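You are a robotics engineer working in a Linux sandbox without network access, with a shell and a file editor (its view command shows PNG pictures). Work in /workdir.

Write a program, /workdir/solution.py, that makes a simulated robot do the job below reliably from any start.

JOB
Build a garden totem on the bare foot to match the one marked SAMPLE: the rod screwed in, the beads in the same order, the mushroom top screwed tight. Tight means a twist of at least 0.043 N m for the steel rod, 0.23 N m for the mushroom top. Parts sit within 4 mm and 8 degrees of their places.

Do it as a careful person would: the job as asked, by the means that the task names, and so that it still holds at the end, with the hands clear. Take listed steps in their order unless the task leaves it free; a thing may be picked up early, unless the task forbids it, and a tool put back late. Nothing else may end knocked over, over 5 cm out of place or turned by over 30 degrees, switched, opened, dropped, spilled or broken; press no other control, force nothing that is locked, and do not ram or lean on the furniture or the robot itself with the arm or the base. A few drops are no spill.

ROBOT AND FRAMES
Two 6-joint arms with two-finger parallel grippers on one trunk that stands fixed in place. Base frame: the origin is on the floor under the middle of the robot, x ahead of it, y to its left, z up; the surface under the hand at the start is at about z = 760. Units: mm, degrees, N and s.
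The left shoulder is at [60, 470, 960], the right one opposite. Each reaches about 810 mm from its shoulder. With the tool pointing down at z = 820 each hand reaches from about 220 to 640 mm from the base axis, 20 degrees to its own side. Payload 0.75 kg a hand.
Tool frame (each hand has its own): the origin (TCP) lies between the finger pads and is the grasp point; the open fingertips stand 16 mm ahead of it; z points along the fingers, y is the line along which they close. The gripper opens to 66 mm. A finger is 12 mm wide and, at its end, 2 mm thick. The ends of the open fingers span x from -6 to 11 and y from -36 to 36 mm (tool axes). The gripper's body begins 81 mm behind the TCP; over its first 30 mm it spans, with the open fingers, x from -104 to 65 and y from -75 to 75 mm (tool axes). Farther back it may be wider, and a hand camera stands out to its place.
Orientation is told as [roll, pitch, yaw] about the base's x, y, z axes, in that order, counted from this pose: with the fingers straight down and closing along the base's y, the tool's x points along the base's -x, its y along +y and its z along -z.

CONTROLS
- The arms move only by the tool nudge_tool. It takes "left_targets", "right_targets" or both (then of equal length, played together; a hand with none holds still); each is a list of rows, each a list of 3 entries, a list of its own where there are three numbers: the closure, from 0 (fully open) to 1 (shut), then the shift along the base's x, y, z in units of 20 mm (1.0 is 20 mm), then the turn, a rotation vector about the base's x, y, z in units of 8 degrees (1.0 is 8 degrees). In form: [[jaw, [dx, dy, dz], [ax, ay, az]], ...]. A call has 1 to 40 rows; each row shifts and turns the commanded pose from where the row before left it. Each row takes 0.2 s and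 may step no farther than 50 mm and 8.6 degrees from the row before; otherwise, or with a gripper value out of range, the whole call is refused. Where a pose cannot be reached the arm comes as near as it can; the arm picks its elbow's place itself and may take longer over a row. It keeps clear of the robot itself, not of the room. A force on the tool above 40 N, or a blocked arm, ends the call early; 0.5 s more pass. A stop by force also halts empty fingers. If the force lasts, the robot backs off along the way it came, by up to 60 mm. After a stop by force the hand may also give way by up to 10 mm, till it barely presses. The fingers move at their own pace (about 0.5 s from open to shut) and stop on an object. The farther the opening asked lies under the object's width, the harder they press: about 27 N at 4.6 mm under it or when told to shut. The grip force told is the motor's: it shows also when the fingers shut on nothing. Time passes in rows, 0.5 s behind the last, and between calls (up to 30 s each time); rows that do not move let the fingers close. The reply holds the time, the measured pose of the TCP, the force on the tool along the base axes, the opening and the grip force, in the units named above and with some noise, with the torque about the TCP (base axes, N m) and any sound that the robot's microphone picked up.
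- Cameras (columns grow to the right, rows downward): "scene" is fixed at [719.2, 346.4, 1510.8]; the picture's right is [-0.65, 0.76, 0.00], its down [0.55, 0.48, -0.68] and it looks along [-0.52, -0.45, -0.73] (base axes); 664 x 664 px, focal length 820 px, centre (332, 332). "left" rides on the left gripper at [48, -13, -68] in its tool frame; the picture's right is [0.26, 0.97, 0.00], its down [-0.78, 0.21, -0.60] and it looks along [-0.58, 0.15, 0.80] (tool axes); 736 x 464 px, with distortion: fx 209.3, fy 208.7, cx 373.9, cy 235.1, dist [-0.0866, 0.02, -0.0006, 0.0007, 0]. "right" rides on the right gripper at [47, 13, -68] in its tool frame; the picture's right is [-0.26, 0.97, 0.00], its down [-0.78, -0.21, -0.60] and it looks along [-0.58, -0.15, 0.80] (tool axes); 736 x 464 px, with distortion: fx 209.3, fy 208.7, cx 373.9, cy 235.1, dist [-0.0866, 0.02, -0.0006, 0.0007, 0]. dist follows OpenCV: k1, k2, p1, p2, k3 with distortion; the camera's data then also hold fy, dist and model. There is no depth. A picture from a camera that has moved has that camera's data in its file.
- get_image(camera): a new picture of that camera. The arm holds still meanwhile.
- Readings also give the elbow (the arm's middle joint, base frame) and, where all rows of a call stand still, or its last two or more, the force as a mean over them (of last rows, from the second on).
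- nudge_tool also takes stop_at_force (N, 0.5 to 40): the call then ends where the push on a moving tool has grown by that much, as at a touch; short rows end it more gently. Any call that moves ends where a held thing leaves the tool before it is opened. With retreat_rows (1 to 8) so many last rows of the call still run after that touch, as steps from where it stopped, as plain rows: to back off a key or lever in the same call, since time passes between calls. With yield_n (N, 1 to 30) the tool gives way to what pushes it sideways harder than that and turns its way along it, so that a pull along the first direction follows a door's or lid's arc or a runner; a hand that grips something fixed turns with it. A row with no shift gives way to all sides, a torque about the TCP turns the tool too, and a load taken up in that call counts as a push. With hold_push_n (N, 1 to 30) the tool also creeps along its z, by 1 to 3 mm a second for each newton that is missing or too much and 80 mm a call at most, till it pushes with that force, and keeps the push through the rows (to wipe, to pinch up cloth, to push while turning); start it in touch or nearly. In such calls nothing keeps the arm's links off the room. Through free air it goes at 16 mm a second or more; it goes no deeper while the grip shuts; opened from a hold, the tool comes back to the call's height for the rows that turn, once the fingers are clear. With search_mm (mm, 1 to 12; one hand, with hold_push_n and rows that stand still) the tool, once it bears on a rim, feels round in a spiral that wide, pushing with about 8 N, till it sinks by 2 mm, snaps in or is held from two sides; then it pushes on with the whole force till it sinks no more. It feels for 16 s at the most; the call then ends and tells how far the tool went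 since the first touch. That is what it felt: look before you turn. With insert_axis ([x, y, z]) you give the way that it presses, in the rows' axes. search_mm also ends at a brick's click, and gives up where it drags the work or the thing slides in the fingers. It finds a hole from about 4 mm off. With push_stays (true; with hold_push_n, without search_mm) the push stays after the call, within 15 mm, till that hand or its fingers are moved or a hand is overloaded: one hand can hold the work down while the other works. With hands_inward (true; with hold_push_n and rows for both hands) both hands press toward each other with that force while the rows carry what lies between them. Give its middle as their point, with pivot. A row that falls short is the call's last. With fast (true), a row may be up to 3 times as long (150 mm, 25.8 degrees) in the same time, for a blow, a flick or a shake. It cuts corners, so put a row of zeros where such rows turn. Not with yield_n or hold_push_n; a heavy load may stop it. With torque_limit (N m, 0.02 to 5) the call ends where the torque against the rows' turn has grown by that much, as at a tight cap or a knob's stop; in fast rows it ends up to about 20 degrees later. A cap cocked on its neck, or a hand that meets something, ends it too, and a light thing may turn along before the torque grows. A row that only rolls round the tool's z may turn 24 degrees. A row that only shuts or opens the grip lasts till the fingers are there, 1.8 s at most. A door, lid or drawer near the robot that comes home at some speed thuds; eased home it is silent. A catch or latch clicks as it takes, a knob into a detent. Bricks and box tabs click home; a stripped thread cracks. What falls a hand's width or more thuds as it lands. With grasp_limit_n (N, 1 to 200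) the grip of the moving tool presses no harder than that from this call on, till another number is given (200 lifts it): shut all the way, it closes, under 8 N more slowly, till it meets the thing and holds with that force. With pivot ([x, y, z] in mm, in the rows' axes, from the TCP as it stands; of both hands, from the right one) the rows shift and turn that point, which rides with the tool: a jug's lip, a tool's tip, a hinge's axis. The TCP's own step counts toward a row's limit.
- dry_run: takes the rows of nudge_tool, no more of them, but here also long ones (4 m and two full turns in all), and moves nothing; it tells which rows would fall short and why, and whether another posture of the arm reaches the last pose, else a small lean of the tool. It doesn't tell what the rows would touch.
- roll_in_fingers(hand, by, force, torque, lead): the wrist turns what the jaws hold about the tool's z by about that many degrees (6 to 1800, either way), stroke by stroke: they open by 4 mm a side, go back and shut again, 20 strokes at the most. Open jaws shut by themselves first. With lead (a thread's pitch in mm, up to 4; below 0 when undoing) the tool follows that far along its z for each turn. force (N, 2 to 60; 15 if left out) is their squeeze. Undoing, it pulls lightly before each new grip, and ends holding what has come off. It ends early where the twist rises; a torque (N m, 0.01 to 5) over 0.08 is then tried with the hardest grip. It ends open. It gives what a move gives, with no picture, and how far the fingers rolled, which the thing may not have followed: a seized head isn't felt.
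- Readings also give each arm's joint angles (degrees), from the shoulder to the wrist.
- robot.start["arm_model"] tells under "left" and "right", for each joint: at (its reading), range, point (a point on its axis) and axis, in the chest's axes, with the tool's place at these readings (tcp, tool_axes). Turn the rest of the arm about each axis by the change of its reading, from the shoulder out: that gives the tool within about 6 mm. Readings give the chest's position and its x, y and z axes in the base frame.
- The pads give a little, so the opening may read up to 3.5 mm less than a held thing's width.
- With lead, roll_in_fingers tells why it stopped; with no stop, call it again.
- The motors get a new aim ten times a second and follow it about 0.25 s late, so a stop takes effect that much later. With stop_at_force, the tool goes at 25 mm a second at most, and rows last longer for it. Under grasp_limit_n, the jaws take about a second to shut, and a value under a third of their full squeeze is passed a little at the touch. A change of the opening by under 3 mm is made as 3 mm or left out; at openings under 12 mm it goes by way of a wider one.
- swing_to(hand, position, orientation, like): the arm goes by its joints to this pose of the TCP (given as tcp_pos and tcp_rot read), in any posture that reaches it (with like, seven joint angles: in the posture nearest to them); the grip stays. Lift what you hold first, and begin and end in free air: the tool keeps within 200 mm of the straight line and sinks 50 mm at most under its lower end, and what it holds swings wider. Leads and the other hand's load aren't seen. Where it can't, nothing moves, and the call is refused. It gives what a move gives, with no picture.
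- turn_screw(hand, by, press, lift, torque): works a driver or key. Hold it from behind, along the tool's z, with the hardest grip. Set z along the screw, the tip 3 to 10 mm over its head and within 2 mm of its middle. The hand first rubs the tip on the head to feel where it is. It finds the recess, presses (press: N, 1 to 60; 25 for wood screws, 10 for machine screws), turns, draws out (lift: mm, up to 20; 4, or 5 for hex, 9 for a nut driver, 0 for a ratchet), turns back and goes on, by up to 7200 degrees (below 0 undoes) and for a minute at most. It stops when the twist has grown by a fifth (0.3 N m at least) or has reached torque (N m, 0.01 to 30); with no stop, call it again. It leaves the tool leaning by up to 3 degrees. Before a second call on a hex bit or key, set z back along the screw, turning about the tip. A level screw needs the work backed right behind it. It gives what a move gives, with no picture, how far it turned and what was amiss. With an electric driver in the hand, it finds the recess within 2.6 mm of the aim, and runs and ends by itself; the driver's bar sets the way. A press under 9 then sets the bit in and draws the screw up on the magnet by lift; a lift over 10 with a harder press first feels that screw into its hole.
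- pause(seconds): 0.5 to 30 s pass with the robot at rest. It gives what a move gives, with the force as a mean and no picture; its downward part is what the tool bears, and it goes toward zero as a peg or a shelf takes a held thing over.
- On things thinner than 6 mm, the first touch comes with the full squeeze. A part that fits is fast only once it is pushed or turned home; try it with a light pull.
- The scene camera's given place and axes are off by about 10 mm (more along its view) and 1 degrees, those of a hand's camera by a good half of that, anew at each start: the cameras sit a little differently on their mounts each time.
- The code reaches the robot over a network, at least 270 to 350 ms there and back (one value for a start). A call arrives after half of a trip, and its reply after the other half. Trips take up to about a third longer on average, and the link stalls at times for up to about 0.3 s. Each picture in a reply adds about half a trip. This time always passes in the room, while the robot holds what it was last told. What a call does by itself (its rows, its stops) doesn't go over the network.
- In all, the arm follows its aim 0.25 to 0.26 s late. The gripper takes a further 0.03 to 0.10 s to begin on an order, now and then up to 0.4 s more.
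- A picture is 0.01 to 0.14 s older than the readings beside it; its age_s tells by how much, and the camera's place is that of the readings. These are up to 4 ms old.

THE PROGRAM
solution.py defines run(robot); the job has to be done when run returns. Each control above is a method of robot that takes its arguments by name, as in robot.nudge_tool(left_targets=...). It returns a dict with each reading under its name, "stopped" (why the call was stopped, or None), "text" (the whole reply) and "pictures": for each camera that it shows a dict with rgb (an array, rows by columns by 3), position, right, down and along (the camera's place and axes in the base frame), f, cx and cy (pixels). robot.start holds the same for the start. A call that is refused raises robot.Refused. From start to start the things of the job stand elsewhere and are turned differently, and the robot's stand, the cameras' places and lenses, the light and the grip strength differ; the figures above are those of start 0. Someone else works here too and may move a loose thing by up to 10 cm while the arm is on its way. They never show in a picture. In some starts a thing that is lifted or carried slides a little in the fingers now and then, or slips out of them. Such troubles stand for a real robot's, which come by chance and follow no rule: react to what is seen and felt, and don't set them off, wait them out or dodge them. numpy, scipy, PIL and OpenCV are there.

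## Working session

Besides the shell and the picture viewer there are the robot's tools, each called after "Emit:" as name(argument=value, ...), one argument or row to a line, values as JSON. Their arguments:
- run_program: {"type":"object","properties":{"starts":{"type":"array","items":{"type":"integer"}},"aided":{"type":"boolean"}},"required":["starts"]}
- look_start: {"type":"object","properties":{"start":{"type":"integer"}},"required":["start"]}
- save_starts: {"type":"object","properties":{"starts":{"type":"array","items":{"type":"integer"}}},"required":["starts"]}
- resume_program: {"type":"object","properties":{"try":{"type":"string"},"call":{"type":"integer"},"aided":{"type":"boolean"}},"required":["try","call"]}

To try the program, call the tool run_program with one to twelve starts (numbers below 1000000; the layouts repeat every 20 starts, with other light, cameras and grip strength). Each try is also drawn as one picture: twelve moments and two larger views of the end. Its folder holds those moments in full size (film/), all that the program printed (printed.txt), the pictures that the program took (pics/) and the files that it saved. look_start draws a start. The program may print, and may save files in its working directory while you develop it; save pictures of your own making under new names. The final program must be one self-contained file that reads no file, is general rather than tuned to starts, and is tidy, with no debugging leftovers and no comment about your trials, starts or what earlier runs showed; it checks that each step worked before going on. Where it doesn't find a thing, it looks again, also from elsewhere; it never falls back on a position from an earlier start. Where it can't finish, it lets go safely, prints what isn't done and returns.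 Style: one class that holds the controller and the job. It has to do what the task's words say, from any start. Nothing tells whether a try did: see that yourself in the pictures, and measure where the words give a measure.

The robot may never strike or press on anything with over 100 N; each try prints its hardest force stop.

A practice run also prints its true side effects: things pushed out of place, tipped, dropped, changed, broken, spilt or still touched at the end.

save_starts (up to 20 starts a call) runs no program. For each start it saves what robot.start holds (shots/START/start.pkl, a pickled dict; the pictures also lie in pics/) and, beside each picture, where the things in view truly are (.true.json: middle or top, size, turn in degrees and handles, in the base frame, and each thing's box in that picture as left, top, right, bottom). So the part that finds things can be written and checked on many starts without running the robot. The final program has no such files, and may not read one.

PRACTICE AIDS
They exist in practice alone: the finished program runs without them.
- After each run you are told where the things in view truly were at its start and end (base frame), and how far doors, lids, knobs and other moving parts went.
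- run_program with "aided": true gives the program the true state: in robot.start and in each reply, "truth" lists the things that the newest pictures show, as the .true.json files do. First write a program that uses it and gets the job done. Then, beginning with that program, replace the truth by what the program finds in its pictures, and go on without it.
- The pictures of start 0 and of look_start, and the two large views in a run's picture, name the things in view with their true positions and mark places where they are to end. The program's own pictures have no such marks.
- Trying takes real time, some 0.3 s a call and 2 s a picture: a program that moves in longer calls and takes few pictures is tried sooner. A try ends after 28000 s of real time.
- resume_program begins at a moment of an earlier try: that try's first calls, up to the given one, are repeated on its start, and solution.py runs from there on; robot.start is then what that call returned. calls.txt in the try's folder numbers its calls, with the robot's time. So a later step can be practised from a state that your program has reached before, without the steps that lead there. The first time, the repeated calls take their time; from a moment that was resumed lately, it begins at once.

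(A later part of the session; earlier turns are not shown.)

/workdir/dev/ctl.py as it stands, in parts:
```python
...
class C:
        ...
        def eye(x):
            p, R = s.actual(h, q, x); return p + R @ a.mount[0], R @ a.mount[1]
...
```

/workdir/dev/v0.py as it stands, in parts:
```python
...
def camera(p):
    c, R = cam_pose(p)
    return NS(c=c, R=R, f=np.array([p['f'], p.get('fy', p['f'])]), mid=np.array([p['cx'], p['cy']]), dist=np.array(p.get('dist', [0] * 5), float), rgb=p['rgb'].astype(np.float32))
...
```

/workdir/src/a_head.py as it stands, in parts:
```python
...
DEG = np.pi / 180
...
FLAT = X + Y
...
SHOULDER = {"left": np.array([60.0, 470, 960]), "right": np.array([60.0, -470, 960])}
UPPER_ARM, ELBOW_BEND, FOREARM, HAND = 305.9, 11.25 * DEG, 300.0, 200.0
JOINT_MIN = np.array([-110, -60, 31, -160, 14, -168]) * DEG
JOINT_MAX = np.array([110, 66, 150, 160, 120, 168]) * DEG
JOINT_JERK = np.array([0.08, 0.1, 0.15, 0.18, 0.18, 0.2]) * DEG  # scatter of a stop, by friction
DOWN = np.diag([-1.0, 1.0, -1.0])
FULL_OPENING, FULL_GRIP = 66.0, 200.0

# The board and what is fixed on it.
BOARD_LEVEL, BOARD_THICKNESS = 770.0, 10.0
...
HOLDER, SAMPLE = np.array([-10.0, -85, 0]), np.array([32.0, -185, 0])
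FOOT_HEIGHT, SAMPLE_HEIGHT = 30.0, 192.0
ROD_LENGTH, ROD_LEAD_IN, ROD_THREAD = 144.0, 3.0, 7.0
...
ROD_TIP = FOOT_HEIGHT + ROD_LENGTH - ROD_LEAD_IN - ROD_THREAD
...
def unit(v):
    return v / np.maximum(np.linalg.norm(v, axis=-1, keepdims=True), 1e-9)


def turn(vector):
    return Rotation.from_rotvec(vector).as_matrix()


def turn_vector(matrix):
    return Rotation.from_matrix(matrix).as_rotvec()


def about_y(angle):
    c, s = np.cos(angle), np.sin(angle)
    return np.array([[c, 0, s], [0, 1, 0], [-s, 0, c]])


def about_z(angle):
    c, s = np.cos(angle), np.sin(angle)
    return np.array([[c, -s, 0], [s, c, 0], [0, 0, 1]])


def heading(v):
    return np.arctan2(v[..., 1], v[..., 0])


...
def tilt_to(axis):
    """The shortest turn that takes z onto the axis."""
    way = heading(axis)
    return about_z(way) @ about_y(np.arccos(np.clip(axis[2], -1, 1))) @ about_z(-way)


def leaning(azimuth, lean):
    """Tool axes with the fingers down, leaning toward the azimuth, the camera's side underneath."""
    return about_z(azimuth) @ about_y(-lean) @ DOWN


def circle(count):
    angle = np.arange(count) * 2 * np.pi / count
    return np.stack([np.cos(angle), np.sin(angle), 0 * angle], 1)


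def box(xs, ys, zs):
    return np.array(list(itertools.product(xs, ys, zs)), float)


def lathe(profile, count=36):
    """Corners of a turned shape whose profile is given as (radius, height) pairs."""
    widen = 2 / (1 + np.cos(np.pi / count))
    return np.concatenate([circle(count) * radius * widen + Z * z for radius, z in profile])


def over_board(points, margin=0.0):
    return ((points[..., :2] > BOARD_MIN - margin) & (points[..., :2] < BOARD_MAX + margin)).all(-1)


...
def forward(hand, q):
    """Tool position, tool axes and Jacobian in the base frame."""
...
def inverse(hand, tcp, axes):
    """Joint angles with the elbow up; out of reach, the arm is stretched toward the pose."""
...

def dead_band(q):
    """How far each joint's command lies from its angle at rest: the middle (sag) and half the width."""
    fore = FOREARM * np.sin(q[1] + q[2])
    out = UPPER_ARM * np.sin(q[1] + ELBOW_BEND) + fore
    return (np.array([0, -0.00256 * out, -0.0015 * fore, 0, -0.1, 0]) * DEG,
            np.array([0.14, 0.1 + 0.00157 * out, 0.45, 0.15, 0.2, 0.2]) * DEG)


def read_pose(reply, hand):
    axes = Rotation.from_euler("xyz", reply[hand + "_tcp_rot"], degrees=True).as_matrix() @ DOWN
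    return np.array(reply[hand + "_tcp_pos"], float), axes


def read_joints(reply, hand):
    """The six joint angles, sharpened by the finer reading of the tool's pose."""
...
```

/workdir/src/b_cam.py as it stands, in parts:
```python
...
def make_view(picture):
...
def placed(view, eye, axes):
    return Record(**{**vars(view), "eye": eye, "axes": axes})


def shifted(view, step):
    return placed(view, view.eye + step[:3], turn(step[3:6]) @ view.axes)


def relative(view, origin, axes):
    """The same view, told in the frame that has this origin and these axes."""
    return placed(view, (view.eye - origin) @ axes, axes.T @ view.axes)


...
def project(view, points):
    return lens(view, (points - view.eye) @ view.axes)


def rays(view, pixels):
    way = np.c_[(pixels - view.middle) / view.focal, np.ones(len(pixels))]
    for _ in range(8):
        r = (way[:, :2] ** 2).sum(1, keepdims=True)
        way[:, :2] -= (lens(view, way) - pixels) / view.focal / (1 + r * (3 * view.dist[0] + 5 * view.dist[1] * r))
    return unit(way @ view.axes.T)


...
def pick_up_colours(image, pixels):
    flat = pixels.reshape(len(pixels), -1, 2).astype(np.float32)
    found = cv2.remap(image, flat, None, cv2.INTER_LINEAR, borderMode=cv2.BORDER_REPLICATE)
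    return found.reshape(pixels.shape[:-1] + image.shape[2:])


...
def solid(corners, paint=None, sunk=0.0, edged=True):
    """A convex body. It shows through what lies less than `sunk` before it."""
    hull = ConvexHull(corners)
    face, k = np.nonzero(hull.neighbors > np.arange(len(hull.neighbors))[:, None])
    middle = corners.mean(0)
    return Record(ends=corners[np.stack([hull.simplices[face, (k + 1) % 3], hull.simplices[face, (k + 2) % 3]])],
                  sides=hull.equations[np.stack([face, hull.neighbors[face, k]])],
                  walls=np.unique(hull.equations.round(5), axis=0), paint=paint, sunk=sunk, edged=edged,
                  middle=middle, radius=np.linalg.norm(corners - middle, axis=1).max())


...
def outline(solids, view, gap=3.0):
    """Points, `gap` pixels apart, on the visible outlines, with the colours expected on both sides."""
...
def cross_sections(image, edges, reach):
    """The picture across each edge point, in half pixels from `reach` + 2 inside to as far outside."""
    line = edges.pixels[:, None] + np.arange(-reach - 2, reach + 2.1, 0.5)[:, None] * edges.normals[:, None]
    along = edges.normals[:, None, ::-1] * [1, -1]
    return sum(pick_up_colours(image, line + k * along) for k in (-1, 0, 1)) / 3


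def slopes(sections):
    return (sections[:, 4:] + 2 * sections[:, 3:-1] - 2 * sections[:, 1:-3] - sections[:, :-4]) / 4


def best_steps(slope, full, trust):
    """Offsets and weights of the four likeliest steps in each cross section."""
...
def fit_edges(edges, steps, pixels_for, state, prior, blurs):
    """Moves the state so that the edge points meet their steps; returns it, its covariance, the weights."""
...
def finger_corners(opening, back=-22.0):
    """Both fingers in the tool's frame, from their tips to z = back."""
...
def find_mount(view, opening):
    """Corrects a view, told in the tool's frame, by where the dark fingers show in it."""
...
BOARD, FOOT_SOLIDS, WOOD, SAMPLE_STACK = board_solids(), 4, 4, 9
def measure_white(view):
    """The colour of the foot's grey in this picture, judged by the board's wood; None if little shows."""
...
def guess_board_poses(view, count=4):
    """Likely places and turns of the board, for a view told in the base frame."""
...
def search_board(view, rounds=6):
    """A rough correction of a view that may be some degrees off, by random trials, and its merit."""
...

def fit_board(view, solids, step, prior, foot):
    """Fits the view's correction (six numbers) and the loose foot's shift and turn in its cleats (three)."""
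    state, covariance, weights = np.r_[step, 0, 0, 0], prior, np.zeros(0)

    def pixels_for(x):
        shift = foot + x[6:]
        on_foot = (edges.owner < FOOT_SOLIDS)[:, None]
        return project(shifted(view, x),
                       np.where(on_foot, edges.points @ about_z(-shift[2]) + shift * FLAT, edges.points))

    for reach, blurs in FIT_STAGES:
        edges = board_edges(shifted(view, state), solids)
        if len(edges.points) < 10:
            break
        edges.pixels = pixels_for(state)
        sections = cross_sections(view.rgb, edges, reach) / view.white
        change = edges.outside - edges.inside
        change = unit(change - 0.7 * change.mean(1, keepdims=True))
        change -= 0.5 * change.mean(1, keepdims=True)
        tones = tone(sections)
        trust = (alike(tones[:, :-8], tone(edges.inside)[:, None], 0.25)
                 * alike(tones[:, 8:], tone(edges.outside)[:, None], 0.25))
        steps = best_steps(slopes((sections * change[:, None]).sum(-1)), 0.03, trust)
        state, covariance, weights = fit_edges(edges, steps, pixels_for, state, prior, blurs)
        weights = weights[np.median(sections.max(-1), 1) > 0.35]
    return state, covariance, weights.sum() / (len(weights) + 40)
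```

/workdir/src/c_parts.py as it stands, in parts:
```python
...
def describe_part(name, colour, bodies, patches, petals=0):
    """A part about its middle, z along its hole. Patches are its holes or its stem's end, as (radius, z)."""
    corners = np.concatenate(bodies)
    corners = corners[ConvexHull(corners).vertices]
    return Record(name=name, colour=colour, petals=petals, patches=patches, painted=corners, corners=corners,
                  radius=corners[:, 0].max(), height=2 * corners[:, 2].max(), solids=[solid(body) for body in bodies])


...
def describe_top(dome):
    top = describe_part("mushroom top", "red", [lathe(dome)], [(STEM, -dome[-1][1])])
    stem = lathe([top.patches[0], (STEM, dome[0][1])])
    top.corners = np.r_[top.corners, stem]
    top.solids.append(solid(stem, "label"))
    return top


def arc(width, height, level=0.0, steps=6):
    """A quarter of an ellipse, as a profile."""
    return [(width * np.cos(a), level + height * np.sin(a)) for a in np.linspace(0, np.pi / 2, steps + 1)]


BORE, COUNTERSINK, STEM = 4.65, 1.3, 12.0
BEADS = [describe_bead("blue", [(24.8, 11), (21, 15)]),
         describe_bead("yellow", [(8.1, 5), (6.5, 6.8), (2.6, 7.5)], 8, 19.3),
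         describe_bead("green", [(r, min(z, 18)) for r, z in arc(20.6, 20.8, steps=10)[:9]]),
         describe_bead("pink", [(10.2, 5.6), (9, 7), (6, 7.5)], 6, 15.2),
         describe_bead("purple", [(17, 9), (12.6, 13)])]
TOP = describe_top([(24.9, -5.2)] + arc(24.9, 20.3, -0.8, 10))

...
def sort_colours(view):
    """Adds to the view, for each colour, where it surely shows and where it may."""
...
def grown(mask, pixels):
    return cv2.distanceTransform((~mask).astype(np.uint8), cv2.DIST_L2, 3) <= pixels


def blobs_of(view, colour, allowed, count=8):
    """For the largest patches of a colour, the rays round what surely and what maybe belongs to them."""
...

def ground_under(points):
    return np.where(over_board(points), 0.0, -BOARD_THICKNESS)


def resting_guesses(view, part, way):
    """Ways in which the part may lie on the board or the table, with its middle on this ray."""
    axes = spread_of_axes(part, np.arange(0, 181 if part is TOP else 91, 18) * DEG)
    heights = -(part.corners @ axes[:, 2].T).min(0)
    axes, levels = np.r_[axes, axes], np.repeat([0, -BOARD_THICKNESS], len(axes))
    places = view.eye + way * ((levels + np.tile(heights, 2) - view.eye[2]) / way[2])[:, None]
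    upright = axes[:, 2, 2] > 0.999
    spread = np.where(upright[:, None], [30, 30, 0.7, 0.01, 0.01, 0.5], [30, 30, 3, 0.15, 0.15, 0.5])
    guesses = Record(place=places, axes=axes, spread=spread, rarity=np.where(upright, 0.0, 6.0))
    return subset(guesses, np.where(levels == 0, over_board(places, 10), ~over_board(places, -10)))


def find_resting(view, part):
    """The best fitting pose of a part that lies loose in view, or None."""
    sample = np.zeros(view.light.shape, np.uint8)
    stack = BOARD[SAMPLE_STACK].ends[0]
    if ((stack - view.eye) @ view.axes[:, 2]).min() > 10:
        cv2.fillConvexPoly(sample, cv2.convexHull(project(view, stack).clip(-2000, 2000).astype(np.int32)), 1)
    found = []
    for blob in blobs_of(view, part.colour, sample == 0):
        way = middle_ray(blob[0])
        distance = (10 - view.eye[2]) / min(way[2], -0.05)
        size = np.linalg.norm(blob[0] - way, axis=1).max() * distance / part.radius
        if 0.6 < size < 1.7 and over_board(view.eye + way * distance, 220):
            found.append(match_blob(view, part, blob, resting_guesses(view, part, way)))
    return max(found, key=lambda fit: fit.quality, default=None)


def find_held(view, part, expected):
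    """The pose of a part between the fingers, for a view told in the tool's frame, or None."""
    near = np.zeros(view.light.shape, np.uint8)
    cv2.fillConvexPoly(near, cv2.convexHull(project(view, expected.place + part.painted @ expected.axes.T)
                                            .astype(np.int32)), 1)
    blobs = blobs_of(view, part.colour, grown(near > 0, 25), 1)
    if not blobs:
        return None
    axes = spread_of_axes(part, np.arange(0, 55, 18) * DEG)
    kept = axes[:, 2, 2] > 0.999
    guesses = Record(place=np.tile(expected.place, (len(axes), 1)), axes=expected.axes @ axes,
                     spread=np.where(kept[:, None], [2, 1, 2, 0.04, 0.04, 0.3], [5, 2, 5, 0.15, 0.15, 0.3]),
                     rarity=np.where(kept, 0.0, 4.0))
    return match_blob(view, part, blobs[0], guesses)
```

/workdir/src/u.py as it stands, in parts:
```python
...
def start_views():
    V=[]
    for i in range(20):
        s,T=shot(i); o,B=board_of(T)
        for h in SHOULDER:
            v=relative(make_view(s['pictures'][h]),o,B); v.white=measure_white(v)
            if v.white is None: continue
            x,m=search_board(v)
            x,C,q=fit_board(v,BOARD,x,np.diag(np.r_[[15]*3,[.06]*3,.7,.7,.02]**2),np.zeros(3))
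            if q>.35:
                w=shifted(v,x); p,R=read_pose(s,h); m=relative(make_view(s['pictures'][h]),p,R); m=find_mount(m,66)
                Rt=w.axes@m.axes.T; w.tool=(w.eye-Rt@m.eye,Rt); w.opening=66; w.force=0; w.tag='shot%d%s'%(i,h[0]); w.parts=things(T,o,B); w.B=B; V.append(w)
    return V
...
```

```bash
cd /workdir/src; python3 - <<'E'
s=open('c_parts.py').read()
s=s.replace('''    return Record(name=name, colour=colour, petals=petals, patches=patches, painted=corners, corners=corners,
                  radius=corners[:, 0].max(), height=2 * corners[:, 2].max(), solids=[solid(body) for body in bodies])
''','''    radius, _, half = corners.max(0)
    return Record(name=name, colour=colour, petals=petals, patches=patches, painted=corners, corners=corners,
                  radius=radius, height=2 * half, solids=[solid(body) for body in bodies],
                  bulk=lathe([(radius, -half), (radius, half)], 12), grip_level=0.0)
''')
s=s.replace('''    top.solids.append(solid(stem, "label"))
    return top
''','''    top.solids.append(solid(stem, "label"))
    top.grip_level = dome[1][1] - 1
    return top


def describe_rod():
    end = ROD_LENGTH / 2
    rod = describe_part("steel rod", None, [lathe([(3.3, -end), (4, 0.7 - end), (4, end - 0.7), (3.3, end)], 16)], [])
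    rod.grip_level = end - 22
    return rod
''')
s=s.replace("TOP = describe_top([(24.9, -5.2)] + arc(24.9, 20.3, -0.8, 10))","TOP, ROD = describe_top([(24.9, -5.2)] + arc(24.9, 20.3, -0.8, 10)), describe_rod()")
s=s.replace('''def ground_under(points):
    return np.where(over_board(points), 0.0, -BOARD_THICKNESS)


''','')
s=s.replace('''    guesses = Record(place=places, axes=axes, spread=spread, rarity=np.where(upright, 0.0, 6.0))
''','''    at_edge = over_board(places, part.radius) & ~over_board(places, -5)
    rarity = ~upright * np.where(at_edge, 5.0, 10.0) * (2 if part is TOP else 1)
    guesses = Record(place=places, axes=axes, spread=spread, rarity=rarity)
''')
s=s.replace('''def find_resting(view, part):
    """The best fitting pose of a part that lies loose in view, or None."""
    sample = np.zeros(view.light.shape, np.uint8)
    stack = BOARD[SAMPLE_STACK].ends[0]
    if ((stack - view.eye) @ view.axes[:, 2]).min() > 10:
        cv2.fillConvexPoly(sample, cv2.convexHull(project(view, stack).clip(-2000, 2000).astype(np.int32)), 1)
    found = []
    for blob in blobs_of(view, part.colour, sample == 0):
''','''def covered_by(view, corners):
    """The pixels that a convex body with these corners takes up."""
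    mask = np.zeros(view.rgb.shape[:2], np.uint8)
    corners = corners[(corners - view.eye) @ view.axes[:, 2] > 10]
    if len(corners):
        cv2.fillConvexPoly(mask, cv2.convexHull(project(view, corners).clip(-2000, 2000).astype(np.int32)), 1)
    return mask > 0


def find_resting(view, part):
    """The best fitting pose of a part that lies loose in view, or None."""
    found = []
    for blob in blobs_of(view, part.colour, ~covered_by(view, BOARD[SAMPLE_STACK].corners)):
''')
a=s.index("    near = np.zeros(view.light.shape, np.uint8)"); b=s.index("    if not blobs:")
s=s[:a]+"    blobs = blobs_of(view, part.colour, grown(covered_by(view, posed(part.bulk, expected)), 25), 1)\n"+s[b:]
s=s.replace("rarity=np.where(kept, 0.0, 4.0))","rarity=np.where(kept, 0.0, 15.0))")
s+='''def colour_share(view, part, pose):
    """How much of a part's outline, were it in this pose, is filled with its colour."""
    inside = covered_by(view, posed(part.painted, pose))
    return (inside & view.maybe[part.colour]).sum() / max(inside.sum(), 200)


def read_order(view, foot):
    """The beads on the foot at this place, from the bottom up; None if the view doesn't show them all."""
    stack = covered_by(view, BOARD[SAMPLE_STACK].corners - SAMPLE + foot)
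    heights = []
    for bead in BEADS:
        pixels = np.argwhere(stack & view.surely[bead.colour])[:, ::-1]
        if len(pixels) < 40:
            return None
        ways = rays(view, pixels.astype(float))
        distance = np.linalg.norm((foot - view.eye)[:2]) - 0.7 * bead.radius
        heights.append(view.eye[2] + distance * np.median(ways[:, 2] / np.linalg.norm(ways[:, :2], axis=1)))
    order = [BEADS[k] for k in np.argsort(heights)]
    sizes = np.array([bead.height for bead in order])
    return order if np.abs(np.sort(heights) - FOOT_HEIGHT - np.cumsum(sizes) + sizes / 2).max() < 10 else None


def fit_rod(view, expected, pivot, spread, hiding=()):
    """Fits the shiny rod by its edges; it may have shifted, and turned about the pivot, by about `spread`."""
    def pose_for(x):
        turned = turn(x[..., 3:])
        return pivot + x[..., :3] + turned @ (expected.place - pivot), turned @ expected.axes

    def edges_for(x):
        place, axes = pose_for(x)
        solids = ROD.solids + [solid((corners - place) @ axes, edged=False) for corners in hiding]
        return outline(solids, relative(view, place, axes), 2.0)

    edges, chance = edges_for(np.zeros(6)), np.random.default_rng(0)
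    if len(edges.points) < 20:
        return Record(place=expected.place, axes=expected.axes, quality=0.0)
    soft = cv2.GaussianBlur(view.rgb, (0, 0), 1.0) / view.white.astype(np.float32)
    weights = np.where(np.abs(edges.points[:, 2]) > ROD_LENGTH / 2 - 1, 2.0, 1.0)
    trials = chance.normal(size=(600, 6)) * spread
    for _ in range(5):
        places, axes = pose_for(trials)
        pixels = project(view, places[:, None] + edges.points @ axes.transpose(0, 2, 1))
        inner, outer = (pick_up_colours(soft, pixels + step * edges.normals) for step in (-1.5, 1.5))
        merit = (np.clip(np.linalg.norm(outer - inner, axis=-1) / 0.2, 0, 1) @ weights / weights.sum()
                 - 0.005 * ((trials / spread) ** 2).sum(1))
        best = trials[np.argsort(-merit)[:20]]
        trials = np.r_[best, best[chance.integers(0, 10, 300)] + chance.normal(size=(300, 6)) * best.std(0) / 2]
    state, edges = best[0], edges_for(best[0])
    steps = best_steps(np.linalg.norm(slopes(cross_sections(view.rgb, edges, 3) / view.white), axis=-1), 0.12, 1)
    state, _, weights = fit_edges(edges, steps, lambda x: project(relative(view, *pose_for(x)), edges.points),
                                  state, np.diag(spread ** 2), (1, 0.7, 0.7))
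    place, axes = pose_for(state)
    return Record(place=place, axes=axes, quality=weights.sum() / (len(weights) + 10))


'''
open('c_parts.py','w').write(s)
s=open('b_cam.py').read()
s=s.replace("middle=middle, radius=np.linalg.norm","corners=corners, middle=middle, radius=np.linalg.norm")
s=s.replace('''def fit_board(view, solids, step, prior, foot):''','''def fit_board(view, solids, step, prior):''')
s=s.replace('''        shift = foot + x[6:]
        on_foot = (edges.owner < FOOT_SOLIDS)[:, None]
        return project(shifted(view, x),
                       np.where(on_foot, edges.points @ about_z(-shift[2]) + shift * FLAT, edges.points))
''','''        on_foot = (edges.owner < FOOT_SOLIDS)[:, None]
        return project(shifted(view, x), np.where(on_foot, edges.points @ about_z(-x[8]) + x[6:] * FLAT, edges.points))
''')
open('b_cam.py','w').write(s)
s=open('a_head.py').read()
s=s.replace('''def over_board(''','''def posed(points, pose):
    return pose.place + points @ pose.axes.T


def upright_at(place):
    return Record(place=place, axes=np.eye(3))


def tilt_between(a, b):
    return np.arccos(np.clip(a @ b, -1, 1))


def over_board(''')
s=s.replace('''def dead_band(q):''','''def true_pose(hand, model, q):
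    """The tool's pose in the board's frame. The model holds six joint offsets and the board's place and turn."""
    tcp, axes, _ = forward(hand, q + model[:6])
    board = about_z(model[9])
    return Record(place=(tcp - model[6:9]) @ board, axes=board.T @ axes)


def joints_for(arm, place, axes):
    board = about_z(arm.model[9])
    return inverse(arm.hand, arm.model[6:9] + board @ place, board @ axes) - arm.model[:6]


def in_range(q, slack=0.0):
    return bool(((q > JOINT_MIN - slack) & (q < JOINT_MAX + slack)).all())


def shoulder_of(arm):
    return (SHOULDER[arm.hand] - arm.model[6:9]) @ about_z(arm.model[9])


def within_reach(arm, place, axes):
    """The place, drawn level toward the shoulder as far as the arm's length asks."""
    wrist = place - HAND * axes[:, 2] - shoulder_of(arm)
    excess = np.hypot(*wrist[:2]) - np.sqrt(max(LONGEST_SPAN ** 2 - wrist[2] ** 2, 0))
    return place - unit(wrist * FLAT) * max(excess, 0)


def dead_band(q):''')
s=s.replace("UPPER_ARM, ELBOW_BEND, FOREARM, HAND = 305.9, 11.25 * DEG, 300.0, 200.0","UPPER_ARM, ELBOW_BEND, FOREARM, HAND, LONGEST_SPAN = 305.9, 11.25 * DEG, 300.0, 200.0, 595.0")
s=s.replace("FULL_OPENING, FULL_GRIP = 66.0, 200.0","FULL_OPENING, FULL_GRIP = 66.0, 200.0\nGRIP_POINT = np.array([3.0, 0, 7])  # where the pads hold best, in the tool's frame")
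open('a_head.py','w').write(s)
s=open('u.py').read()
s=s.replace(",.7,.7,.02]**2),np.zeros(3))",",.7,.7,.02]**2))")
open('u.py','w').write(s)
E
cat > d_room.py <<'E'
# Room for the arm

MAP_CELL, MAP_HALF, MARGINS = 2.0, 500.0, (2, 4, 8, 14, 22)


def height_maps(bodies):
    """The height of the table and of what is on it, with everything widened by each of the margins."""
    heights = np.full((int(2 * MAP_HALF / MAP_CELL) + 1,) * 2, -BOARD_THICKNESS, np.float32)
    fixed = [body.corners for body in BOARD if body.paint != "paper"]
    for corners in sorted(fixed + bodies, key=lambda corners: corners[:, 2].max()):
        cv2.fillConvexPoly(heights, cv2.convexHull(cells_of(corners)), float(corners[:, 2].max()))
    sizes = [2 * int(margin / MAP_CELL) + 1 for margin in MARGINS]
    return np.stack([cv2.dilate(heights, cv2.getStructuringElement(cv2.MORPH_ELLIPSE, (size, size))) for size in sizes])


def cells_of(points):
    return np.round(np.clip(points[:, :2] + MAP_HALF, 0, 2 * MAP_HALF) / MAP_CELL).astype(np.int32)


def headroom(maps, points):
    """For each margin, how far the points keep above everything."""
    columns, rows = cells_of(points).T
    return (points[:, 2] - maps[:, rows, columns]).min(1)


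def gripper_points(opening):
    """Points all over those faces of the gripper that can meet something, in the tool's frame."""
    fingers = np.array(finger_corners(opening, -81.0))
    lengthwise = fingers[:, :4] + np.linspace(0, 1, 25)[:, None, None, None] * (fingers[:, 4:] - fingers[:, :4])
    across = (lengthwise + lengthwise[:, :, [1, 3, 0, 2]]) / 2
    return np.concatenate([lengthwise.reshape(-1, 3), across.reshape(-1, 3),
                           box(np.linspace(-104, 65, 22), np.linspace(-75, 75, 19), (-81,)),
                           box(np.linspace(30, 68, 5), np.linspace(-34, 34, 8), (-60,)),
                           box((-104, 65), np.linspace(-75, 75, 12), (-96, -111, -130, -150)),
                           circle(24) * 55 - 180 * Z, circle(24) * 55 - 220 * Z])


def arm_points(arm, q, tool_points):
    """The given points on the tool, and points under the forearm, in the board's frame."""
    tool = true_pose(arm.hand, arm.model, q)
    forearm = about_z(q[0] - arm.model[9]) @ about_y(q[1] + q[2])
    underside = box((45,), (-40, -20, 0, 20, 40), np.arange(0, -FOREARM, -20))
    return np.r_[posed(tool_points, tool), tool.place - HAND * tool.axes[:, 2] + underside @ forearm.T]


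def ease_of(arm, maps, tool_points, places, axes):
    """How well the arm can pass these places with these tool axes: from 1 down, or None if it can't."""
    qs = [joints_for(arm, place, axes) for place in places]
    if not all(in_range(q) for q in qs):
        return None
    room = np.min([headroom(maps, arm_points(arm, q, tool_points)) for q in qs], 0) > 1.5
    if not room[0]:
        return None
    limits = np.minimum(qs - JOINT_MIN, JOINT_MAX - qs).min() / (12 * DEG)
    twist = np.abs(qs)[:, [3, 5]].max(0) @ [0.2, 0.1]
    return [0.0, 0.5, 0.8, 0.95, 1.0][room.sum() - 1] - 0.3 * max(1 - limits, 0) - twist


def line_between(arm, start, place, axes, step=25.0, swing=8 * DEG):
    """Joint angles along the straight way from a pose to another."""
    vector = turn_vector(axes @ start.axes.T)
    count = int(np.ceil(max(np.linalg.norm(place - start.place) / step, np.linalg.norm(vector) / swing, 1)))
    poses = [(start.place + share * (place - start.place), turn(share * vector) @ start.axes)
             for share in np.arange(1, count + 1) / count]
    return [joints_for(arm, within_reach(arm, *pose), pose[1]) for pose in poses]


def route_between(arm, maps, tool_points, start, place, axes):
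    """Joint angles straight up, across at the lowest safe height, and straight down."""
    goal = Record(place=place, axes=axes)
    for height in np.arange(40, 400, 20):
        up, down = (line_between(arm, end, end.place + Z * max(height - end.place[2], 0), end.axes)
                    for end in (start, goal))
        count = 2 + int((np.abs(down[-1] - up[-1]) / np.array([3.5, 3.5, 4, 6, 6, 7]) / DEG).max())
        across = np.linspace(up[-1], down[-1], count)
        if all(in_range(q, 4 * DEG) and headroom(maps, arm_points(arm, q, tool_points))[-1] > 15 for q in across):
            return up + list(across[1:]) + down[-2::-1] + [joints_for(arm, place, axes)]
    raise RuntimeError("no free way for the " + arm.hand + " arm")


E
cat > e_job.py <<'E'
# The controller and the job

MODEL_DOUBT = np.r_[np.array([1, 0.7, 0.7, 2, 1.5, 3.5]) * DEG, 25, 25, 1.5, 6 * DEG]
MODEL_DRIFT = np.r_[np.array([0.15, 0.15, 0.2, 0.6, 0.4, 0.6]) * DEG, 0.3, 0.3, 0, 0.05 * DEG]
MOUNT_DOUBT, FOOT_PLAY = np.repeat([0.3, 0.002], 3), np.array([0.7, 0.7, 0.02])
PARKING = {"left": np.array([280.0, 470, 1100]), "right": np.array([280.0, -470, 1100])}
SEARCH_SPOTS = [(-60, 130), (-60, -130), (40, 0), (-140, 0), (40, 260), (-120, 280), (60, -130), (-120, -280),
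                (160, 130), (160, -100), (0, -320), (0, 400)]
PLACING_LEANS, SETTING_LEANS = (-22 * DEG, 48 * DEG), (-42 * DEG, 54 * DEG)
CLEARLY_SEEN, BOARD_SEEN = 0.42, 0.33


class TotemBuilder:
    """Steers both arms by what their cameras see of the board, and builds the totem with them."""

    def __init__(self, robot):
        self.robot, self.reply = robot, robot.start
        self.arms = [Record(hand=hand, model=np.r_[np.zeros(8), BOARD_LEVEL, 0], doubt=np.diag(MODEL_DOUBT ** 2),
                            seen=read_joints(robot.start, hand), command=None, trim=np.zeros((2, 6)),
                            opening=FULL_OPENING, mount=None, white=None, part=None, held=None, parked=False)
                     for hand in SHOULDER]
        self.foot = np.zeros(3)
        self.poses = {ROD.name: upright_at(HOLDER + Z * ROD_LENGTH / 2)}
        self.parts = {part.name: part for part in [ROD, TOP] + BEADS}
        self.order, self.built = [], []

    # Moving

    def joints(self, arm):
        return read_joints(self.reply, arm.hand)

    def tool(self, arm):
        return true_pose(arm.hand, arm.model, self.joints(arm))

    def reading(self, arm, name):
        return np.array(self.reply[arm.hand + "_" + name], float)

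    def anchor(self, arm):
        """Sets the arm's command to where the arm is, so that the command is known."""
        if arm.command is None:
            q = self.joints(arm)
            command = q + dead_band(q)[0]
            place, axes, _ = forward(arm.hand, command)
            angles = Rotation.from_matrix(axes @ DOWN).as_euler("xyz", degrees=True)
            self.reply = self.robot.swing_to(hand=arm.hand, position=place.tolist(), orientation=angles.tolist(),
                                             like=self.reading(arm, "joint angles").tolist())
            arm.command = command

    def nudge(self, arm, steps, **options):
        jaw = float(np.clip(1 - arm.opening / FULL_OPENING, 0, 1))
        rows = [[jaw, (shift / 20).tolist(), (vector / (8 * DEG)).tolist()] for shift, vector in steps]
        for first in range(0, len(rows), 40):
            self.reply = self.robot.nudge_tool(**{arm.hand + "_targets": rows[first:first + 40]}, **options)
            if self.reply["stopped"]:
                arm.command = None
                raise RuntimeError(self.reply["stopped"])

    def send(self, arm, commands, rests=1, fast=False):
        """Plays joint commands as rows of tool steps."""
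        poses, steps = [forward(arm.hand, q) for q in [arm.command] + commands], []
        for (place, axes, _), (next_place, next_axes, _) in zip(poses, poses[1:]):
            shift, vector = next_place - place, turn_vector(next_axes @ axes.T)
            count = 1 + int(max(np.linalg.norm(shift) / 48, np.linalg.norm(vector) / ((25 if fast else 8.4) * DEG)))
            steps += [(shift / count, vector / count)] * count
        arm.command = commands[-1]
        self.nudge(arm, steps + [np.zeros((2, 3))] * rests, fast=fast)

    def steer(self, arm, route, free=True, **options):
        """Leads the joints along a route, allowing for their sag and friction; a free move refines that."""
        self.anchor(arm)
        q = self.joints(arm)
        middle, half = dead_band(q)
        side, run, commands = np.clip((arm.command - q - middle) / half, -1, 1), np.zeros(6), []
        for step in np.diff([q] + route, axis=0):
            q = q + step
            side, run = np.clip(side + step / (0.04 * DEG), -1, 1), np.where(step * run >= 0, run + step, step)
            middle, half = dead_band(q)
            commands.append(q + middle + side * half + np.where(side > 0, arm.trim[1], arm.trim[0]))
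        self.send(arm, commands, **options)
        if free:
            short = np.clip(q - self.joints(arm), -0.007, 0.007) * (np.abs(run) > DEG)
            arm.command = arm.command - 0.45 * short
            arm.trim += 0.12 * short * np.sign(run) * [[-1], [1]]

    def slide(self, arm, place, axes, step=25.0, free=True):
        self.steer(arm, line_between(arm, self.tool(arm), place, axes, step), free)

    def travel(self, arm, place, axes):
        """Goes to a pose over everything on the table, with the other arm out of the way."""
        for other in self.arms:
            if other is not arm:
                self.park(other)
        arm.parked = False
        self.steer(arm, route_between(arm, self.maps(), self.load_points(arm), self.tool(arm), place, axes))

    def park(self, arm):
        if not arm.parked:
            goal = true_pose(arm.hand, arm.model, inverse(arm.hand, PARKING[arm.hand], DOWN))
            self.steer(arm, route_between(arm, self.maps(), self.load_points(arm), self.tool(arm), **vars(goal)))
            arm.parked = True

    def settle(self, arm, place, axes, point=GRIP_POINT, leeway=0.8, tries=5):
        """Takes out what a move has left over at a point of the tool, with as few joints as will do."""
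        self.anchor(arm)
        scale = 1 / np.array([leeway, leeway, 2, 1.2 * DEG, 1.2 * DEG, 2 * DEG])
        last_way, last_q = np.zeros(6), self.joints(arm)
        for _ in range(tries):
            q, tool = self.joints(arm), self.tool(arm)
            miss = scale * np.r_[place + axes @ point - posed(point, tool), turn_vector(axes @ tool.axes.T)]
            if np.linalg.norm(miss) < 1.2:
                return
            shifts, turns = about_z(-arm.model[9]) @ forward(arm.hand, q + arm.model[:6])[2].reshape(2, 3, 6)
            step = fewest_joints(np.r_[shifts + np.cross(turns.T, axes @ point).T, turns] * scale[:, None], miss)
            way, (middle, half) = np.sign(step), dead_band(q)
            command = np.where(way == 0, (arm.command + q + middle) / 2,
                               q + step + middle + way * half + np.where(way > 0, arm.trim[1], arm.trim[0]))
            stuck = (way != 0) & (way == last_way) & (np.abs(q - last_q) < 0.06 * DEG)
            last_way, last_q = way, q
            self.send(arm, [np.where(stuck, way * np.maximum(way * command, way * arm.command + JOINT_JERK), command)])

    def sink(self, arm, place, axes, depth):
        """Goes down from a pose in small steps; True if something stops it before that depth."""
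        least = np.inf
        for down in np.linspace(0, depth, 2 + int(depth / 3))[1:]:
            self.slide(arm, place - Z * down, axes, free=False)
            push = self.reading(arm, "wrist_force")[2]
            least, short = min(least, push), self.tool(arm).place[2] - place[2] + down
            if short > 4.5 or (short > 2 and push > max(least, 3) + 4.5):
                return True
        return False

    def set_jaws(self, arm, opening, force=FULL_GRIP):
        arm.opening = opening
        self.nudge(arm, [np.zeros((2, 3))], grasp_limit_n=force)

    def grips(self, arm, part):
        return -7 < self.reading(arm, "grip_width") - 2 * part.radius < 2.5 and self.reading(arm, "grip_width") > 3.5

    def maps(self, without=None):
        return height_maps([posed(self.parts[name].bulk, pose) for name, pose in self.poses.items()
                            if self.parts[name] is not without])

    def load_points(self, arm):
        points = gripper_points(self.reading(arm, "grip_width"))
        return np.r_[points, posed(arm.part.bulk, arm.held)] if arm.part else points

    # Looking

    def photograph(self, arm):
        return make_view(self.robot.get_image(camera=arm.hand)["pictures"][arm.hand])

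    def hiding(self, arm):
        """The corners of the bodies that may hide some of the board from the arm's camera."""
        tool = self.tool(arm)
        carried = list(finger_corners(self.reading(arm, "grip_width"), -45.0))
        carried += [posed(arm.part.bulk, arm.held)] if arm.part else []
        return ([posed(corners, tool) for corners in carried]
                + [posed(self.parts[name].bulk, pose) for name, pose in self.poses.items()])

    def align(self, arm, view, model, doubt, rough):
        """The arm's model, its doubt and the view as a fit of the board corrects them, with the fit's quality."""
        def seen_with(model):
            tool = true_pose(arm.hand, model, self.joints(arm))
            return placed(view, posed(arm.mount.eye, tool), tool.axes @ arm.mount.axes)

        expected, probes = seen_with(model), [seen_with(model + step) for step in np.eye(10) * 1e-4]
        white = measure_white(expected)
        view.white = expected.white = arm.white if white is None else white
        if view.white is None:
            return Record(quality=0.0)
        effect = np.stack([np.r_[probe.eye - expected.eye, turn_vector(probe.axes @ expected.axes.T)] / 1e-4
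                           for probe in probes], 1)
        view_doubt, prior = effect @ doubt @ effect.T + np.diag(MOUNT_DOUBT ** 2), np.diag(np.r_[[0] * 6, FOOT_PLAY ** 2])
        prior[:6, :6] = view_doubt
        solids = BOARD + [solid(corners, edged=False) for corners in self.hiding(arm)]
        state, covariance, quality = fit_board(expected, solids, search_board(expected)[0] if rough else np.zeros(6), prior)
        gain = doubt @ effect.T @ np.linalg.inv(view_doubt)
        return Record(model=model + gain @ state[:6], doubt=doubt - gain @ (view_doubt - covariance[:6, :6]) @ gain.T,
                      view=shifted(expected, state), foot=state[6:] * FLAT, quality=quality)

    def lock_on(self, arm, view, boards):
        """Tries rough poses of the board on a view and adopts the best, if the board truly shows there."""
        doubt = np.diag(MODEL_DOUBT ** 2)
        fits = [self.align(arm, view, np.r_[np.zeros(6), board], doubt, True) for board in boards]
        fit = max(fits, key=lambda fit: fit.quality)
        if fit.quality < BOARD_SEEN:
            return False
        fit = self.align(arm, view, fit.model, doubt, False)
        arm.model, arm.doubt, arm.white, arm.seen = fit.model, fit.doubt, fit.view.white, self.joints(arm)
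        self.note_parts(fit.view)
        return True

    def look(self, arm):
        """Takes a picture, corrects the arm's model by it and notes where the loose parts lie."""
        view, q = self.photograph(arm), self.joints(arm)
        doubt = arm.doubt + np.diag(MODEL_DRIFT * min(1, 0.15 + 2 * np.abs(q - arm.seen).max())) ** 2
        fit = self.align(arm, view, arm.model, doubt, False)
        if fit.quality < BOARD_SEEN:
            other = self.align(arm, view, arm.model, doubt + np.diag(MODEL_DOUBT ** 2) / 4, True)
            fit = other if other.quality > max(BOARD_SEEN, fit.quality + 0.1) else fit
        arm.model, arm.doubt, arm.white, arm.seen, self.foot = fit.model, fit.doubt, fit.view.white, q, fit.foot
        self.note_parts(fit.view)
        return fit.view

    def note_parts(self, view):
        sort_colours(view)
        view.found = {}
        for part in BEADS + [TOP]:
            if all(part is not other for other in self.built + [arm.part for arm in self.arms]):
                pose = find_resting(view, part)
                if pose and pose.quality > CLEARLY_SEEN:
                    self.poses[part.name] = view.found[part.name] = pose

    def find_board(self):
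        """Finds each camera's seat on its gripper, and the board, from higher up if need be."""
        for arm in self.arms:
            view = make_view(self.reply["pictures"][arm.hand])
            arm.mount = find_mount(relative(view, *read_pose(self.reply, arm.hand)), self.reading(arm, "grip_width"))
        lost, known = list(self.arms), []
        for out, aside, lean in ((400, 190, 10), (470, 190, 25), (330, 260, 0), (450, 330, 20)):
            for arm in lost:
                side = np.sign(SHOULDER[arm.hand][1])
                goal = inverse(arm.hand, np.array([out, side * aside, 1100]), leaning(-side * 30 * DEG, lean * DEG))
                self.steer(arm, list(np.linspace(self.joints(arm), goal, 10)[1:]))
            views = {arm.hand: self.photograph(arm) for arm in lost}
            for arm in lost * 2:
                view = views[arm.hand]
                if arm.white is None and self.lock_on(arm, view, known or guess_board_poses(view, 3)):
                    known = [arm.model[6:]]
            lost = [arm for arm in lost if arm.white is None]
            if not lost:
                return
        raise RuntimeError("the board isn't found")

    def view_spot(self, spot, distance, lean, aside=0.0):
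        """Looks at a spot from about this distance and lean, with the arm that does so best."""
        maps, choices = self.maps(), []
        for arm in self.arms:
            points = self.load_points(arm)
            for swing, more, farther in itertools.product(np.arange(-60, 61, 20) * DEG, (0, 0.2, 0.4), (0, 60, 130)):
                axes = leaning(heading(spot - shoulder_of(arm)) + aside + swing, lean + more)
                place = spot - axes @ (arm.mount.eye + (distance + farther) * unit(Z - 0.25 * X))
                ease = ease_of(arm, maps, points, [place, place - 30 * Z], axes)
                if ease is not None:
                    choices.append((ease - abs(swing) / 2 - more - farther / 200 - 0.3 * arm.parked, arm, place, axes))
        if not choices:
            return None
        _, arm, place, axes = max(choices, key=lambda choice: choice[0])
        self.travel(arm, place, axes)
        return self.look(arm)

    def read_sample(self):
        for aside in (0, 0.6, -0.6):
            view = self.view_spot(SAMPLE + 95 * Z, 230, 40 * DEG, aside)
            self.order = view and read_order(view, SAMPLE)
            if self.order:
                return
        raise RuntimeError("the sample's beads can't be made out")

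    def find(self, part):
        """Where a part lies; if that isn't known, looks for it from one place after another."""
        for spot in SEARCH_SPOTS:
            if part.name in self.poses:
                break
            self.view_spot(np.r_[spot, 0.0], 330, 5 * DEG)
        if part.name not in self.poses:
            raise RuntimeError("the " + part.name + " isn't found")
        return self.poses[part.name]

    # Planning

    def plan_placing(self, arm, part, held, maps, turns=np.arange(-100, 101, 10) * DEG):
        """The best tool axes that hold a part upright over the foot, with their ease; None if there are none."""
        flip = tilt_to(held.axes[:, 2] * (1 if part is TOP or part is ROD else -np.sign(held.axes[2, 2]))).T
        if not PLACING_LEANS[0] <= lean_of(flip) <= PLACING_LEANS[1]:
            return None
        high = (FOOT_HEIGHT if part is ROD else ROD_TIP) + part.height / 2
        points, choices = gripper_points(min(2 * part.radius + 14, FULL_OPENING)), []
        for swing in turns:
            axes = about_z(heading(-shoulder_of(arm)) + swing - heading(-flip[:, 1]) + np.pi / 2 * -1) @ flip
            place = Z * high - axes @ held.place
            depths = (-10, 10) if part is TOP or part is ROD else (-10, part.height + 5, part.height + 25)
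            ease = ease_of(arm, maps, points, [place - Z * depth for depth in depths], axes)
            if ease is not None:
                choices.append(Record(axes=axes, ease=ease))
        return max(choices, key=lambda choice: choice.ease, default=None)
E
```

```text
(no output)
```

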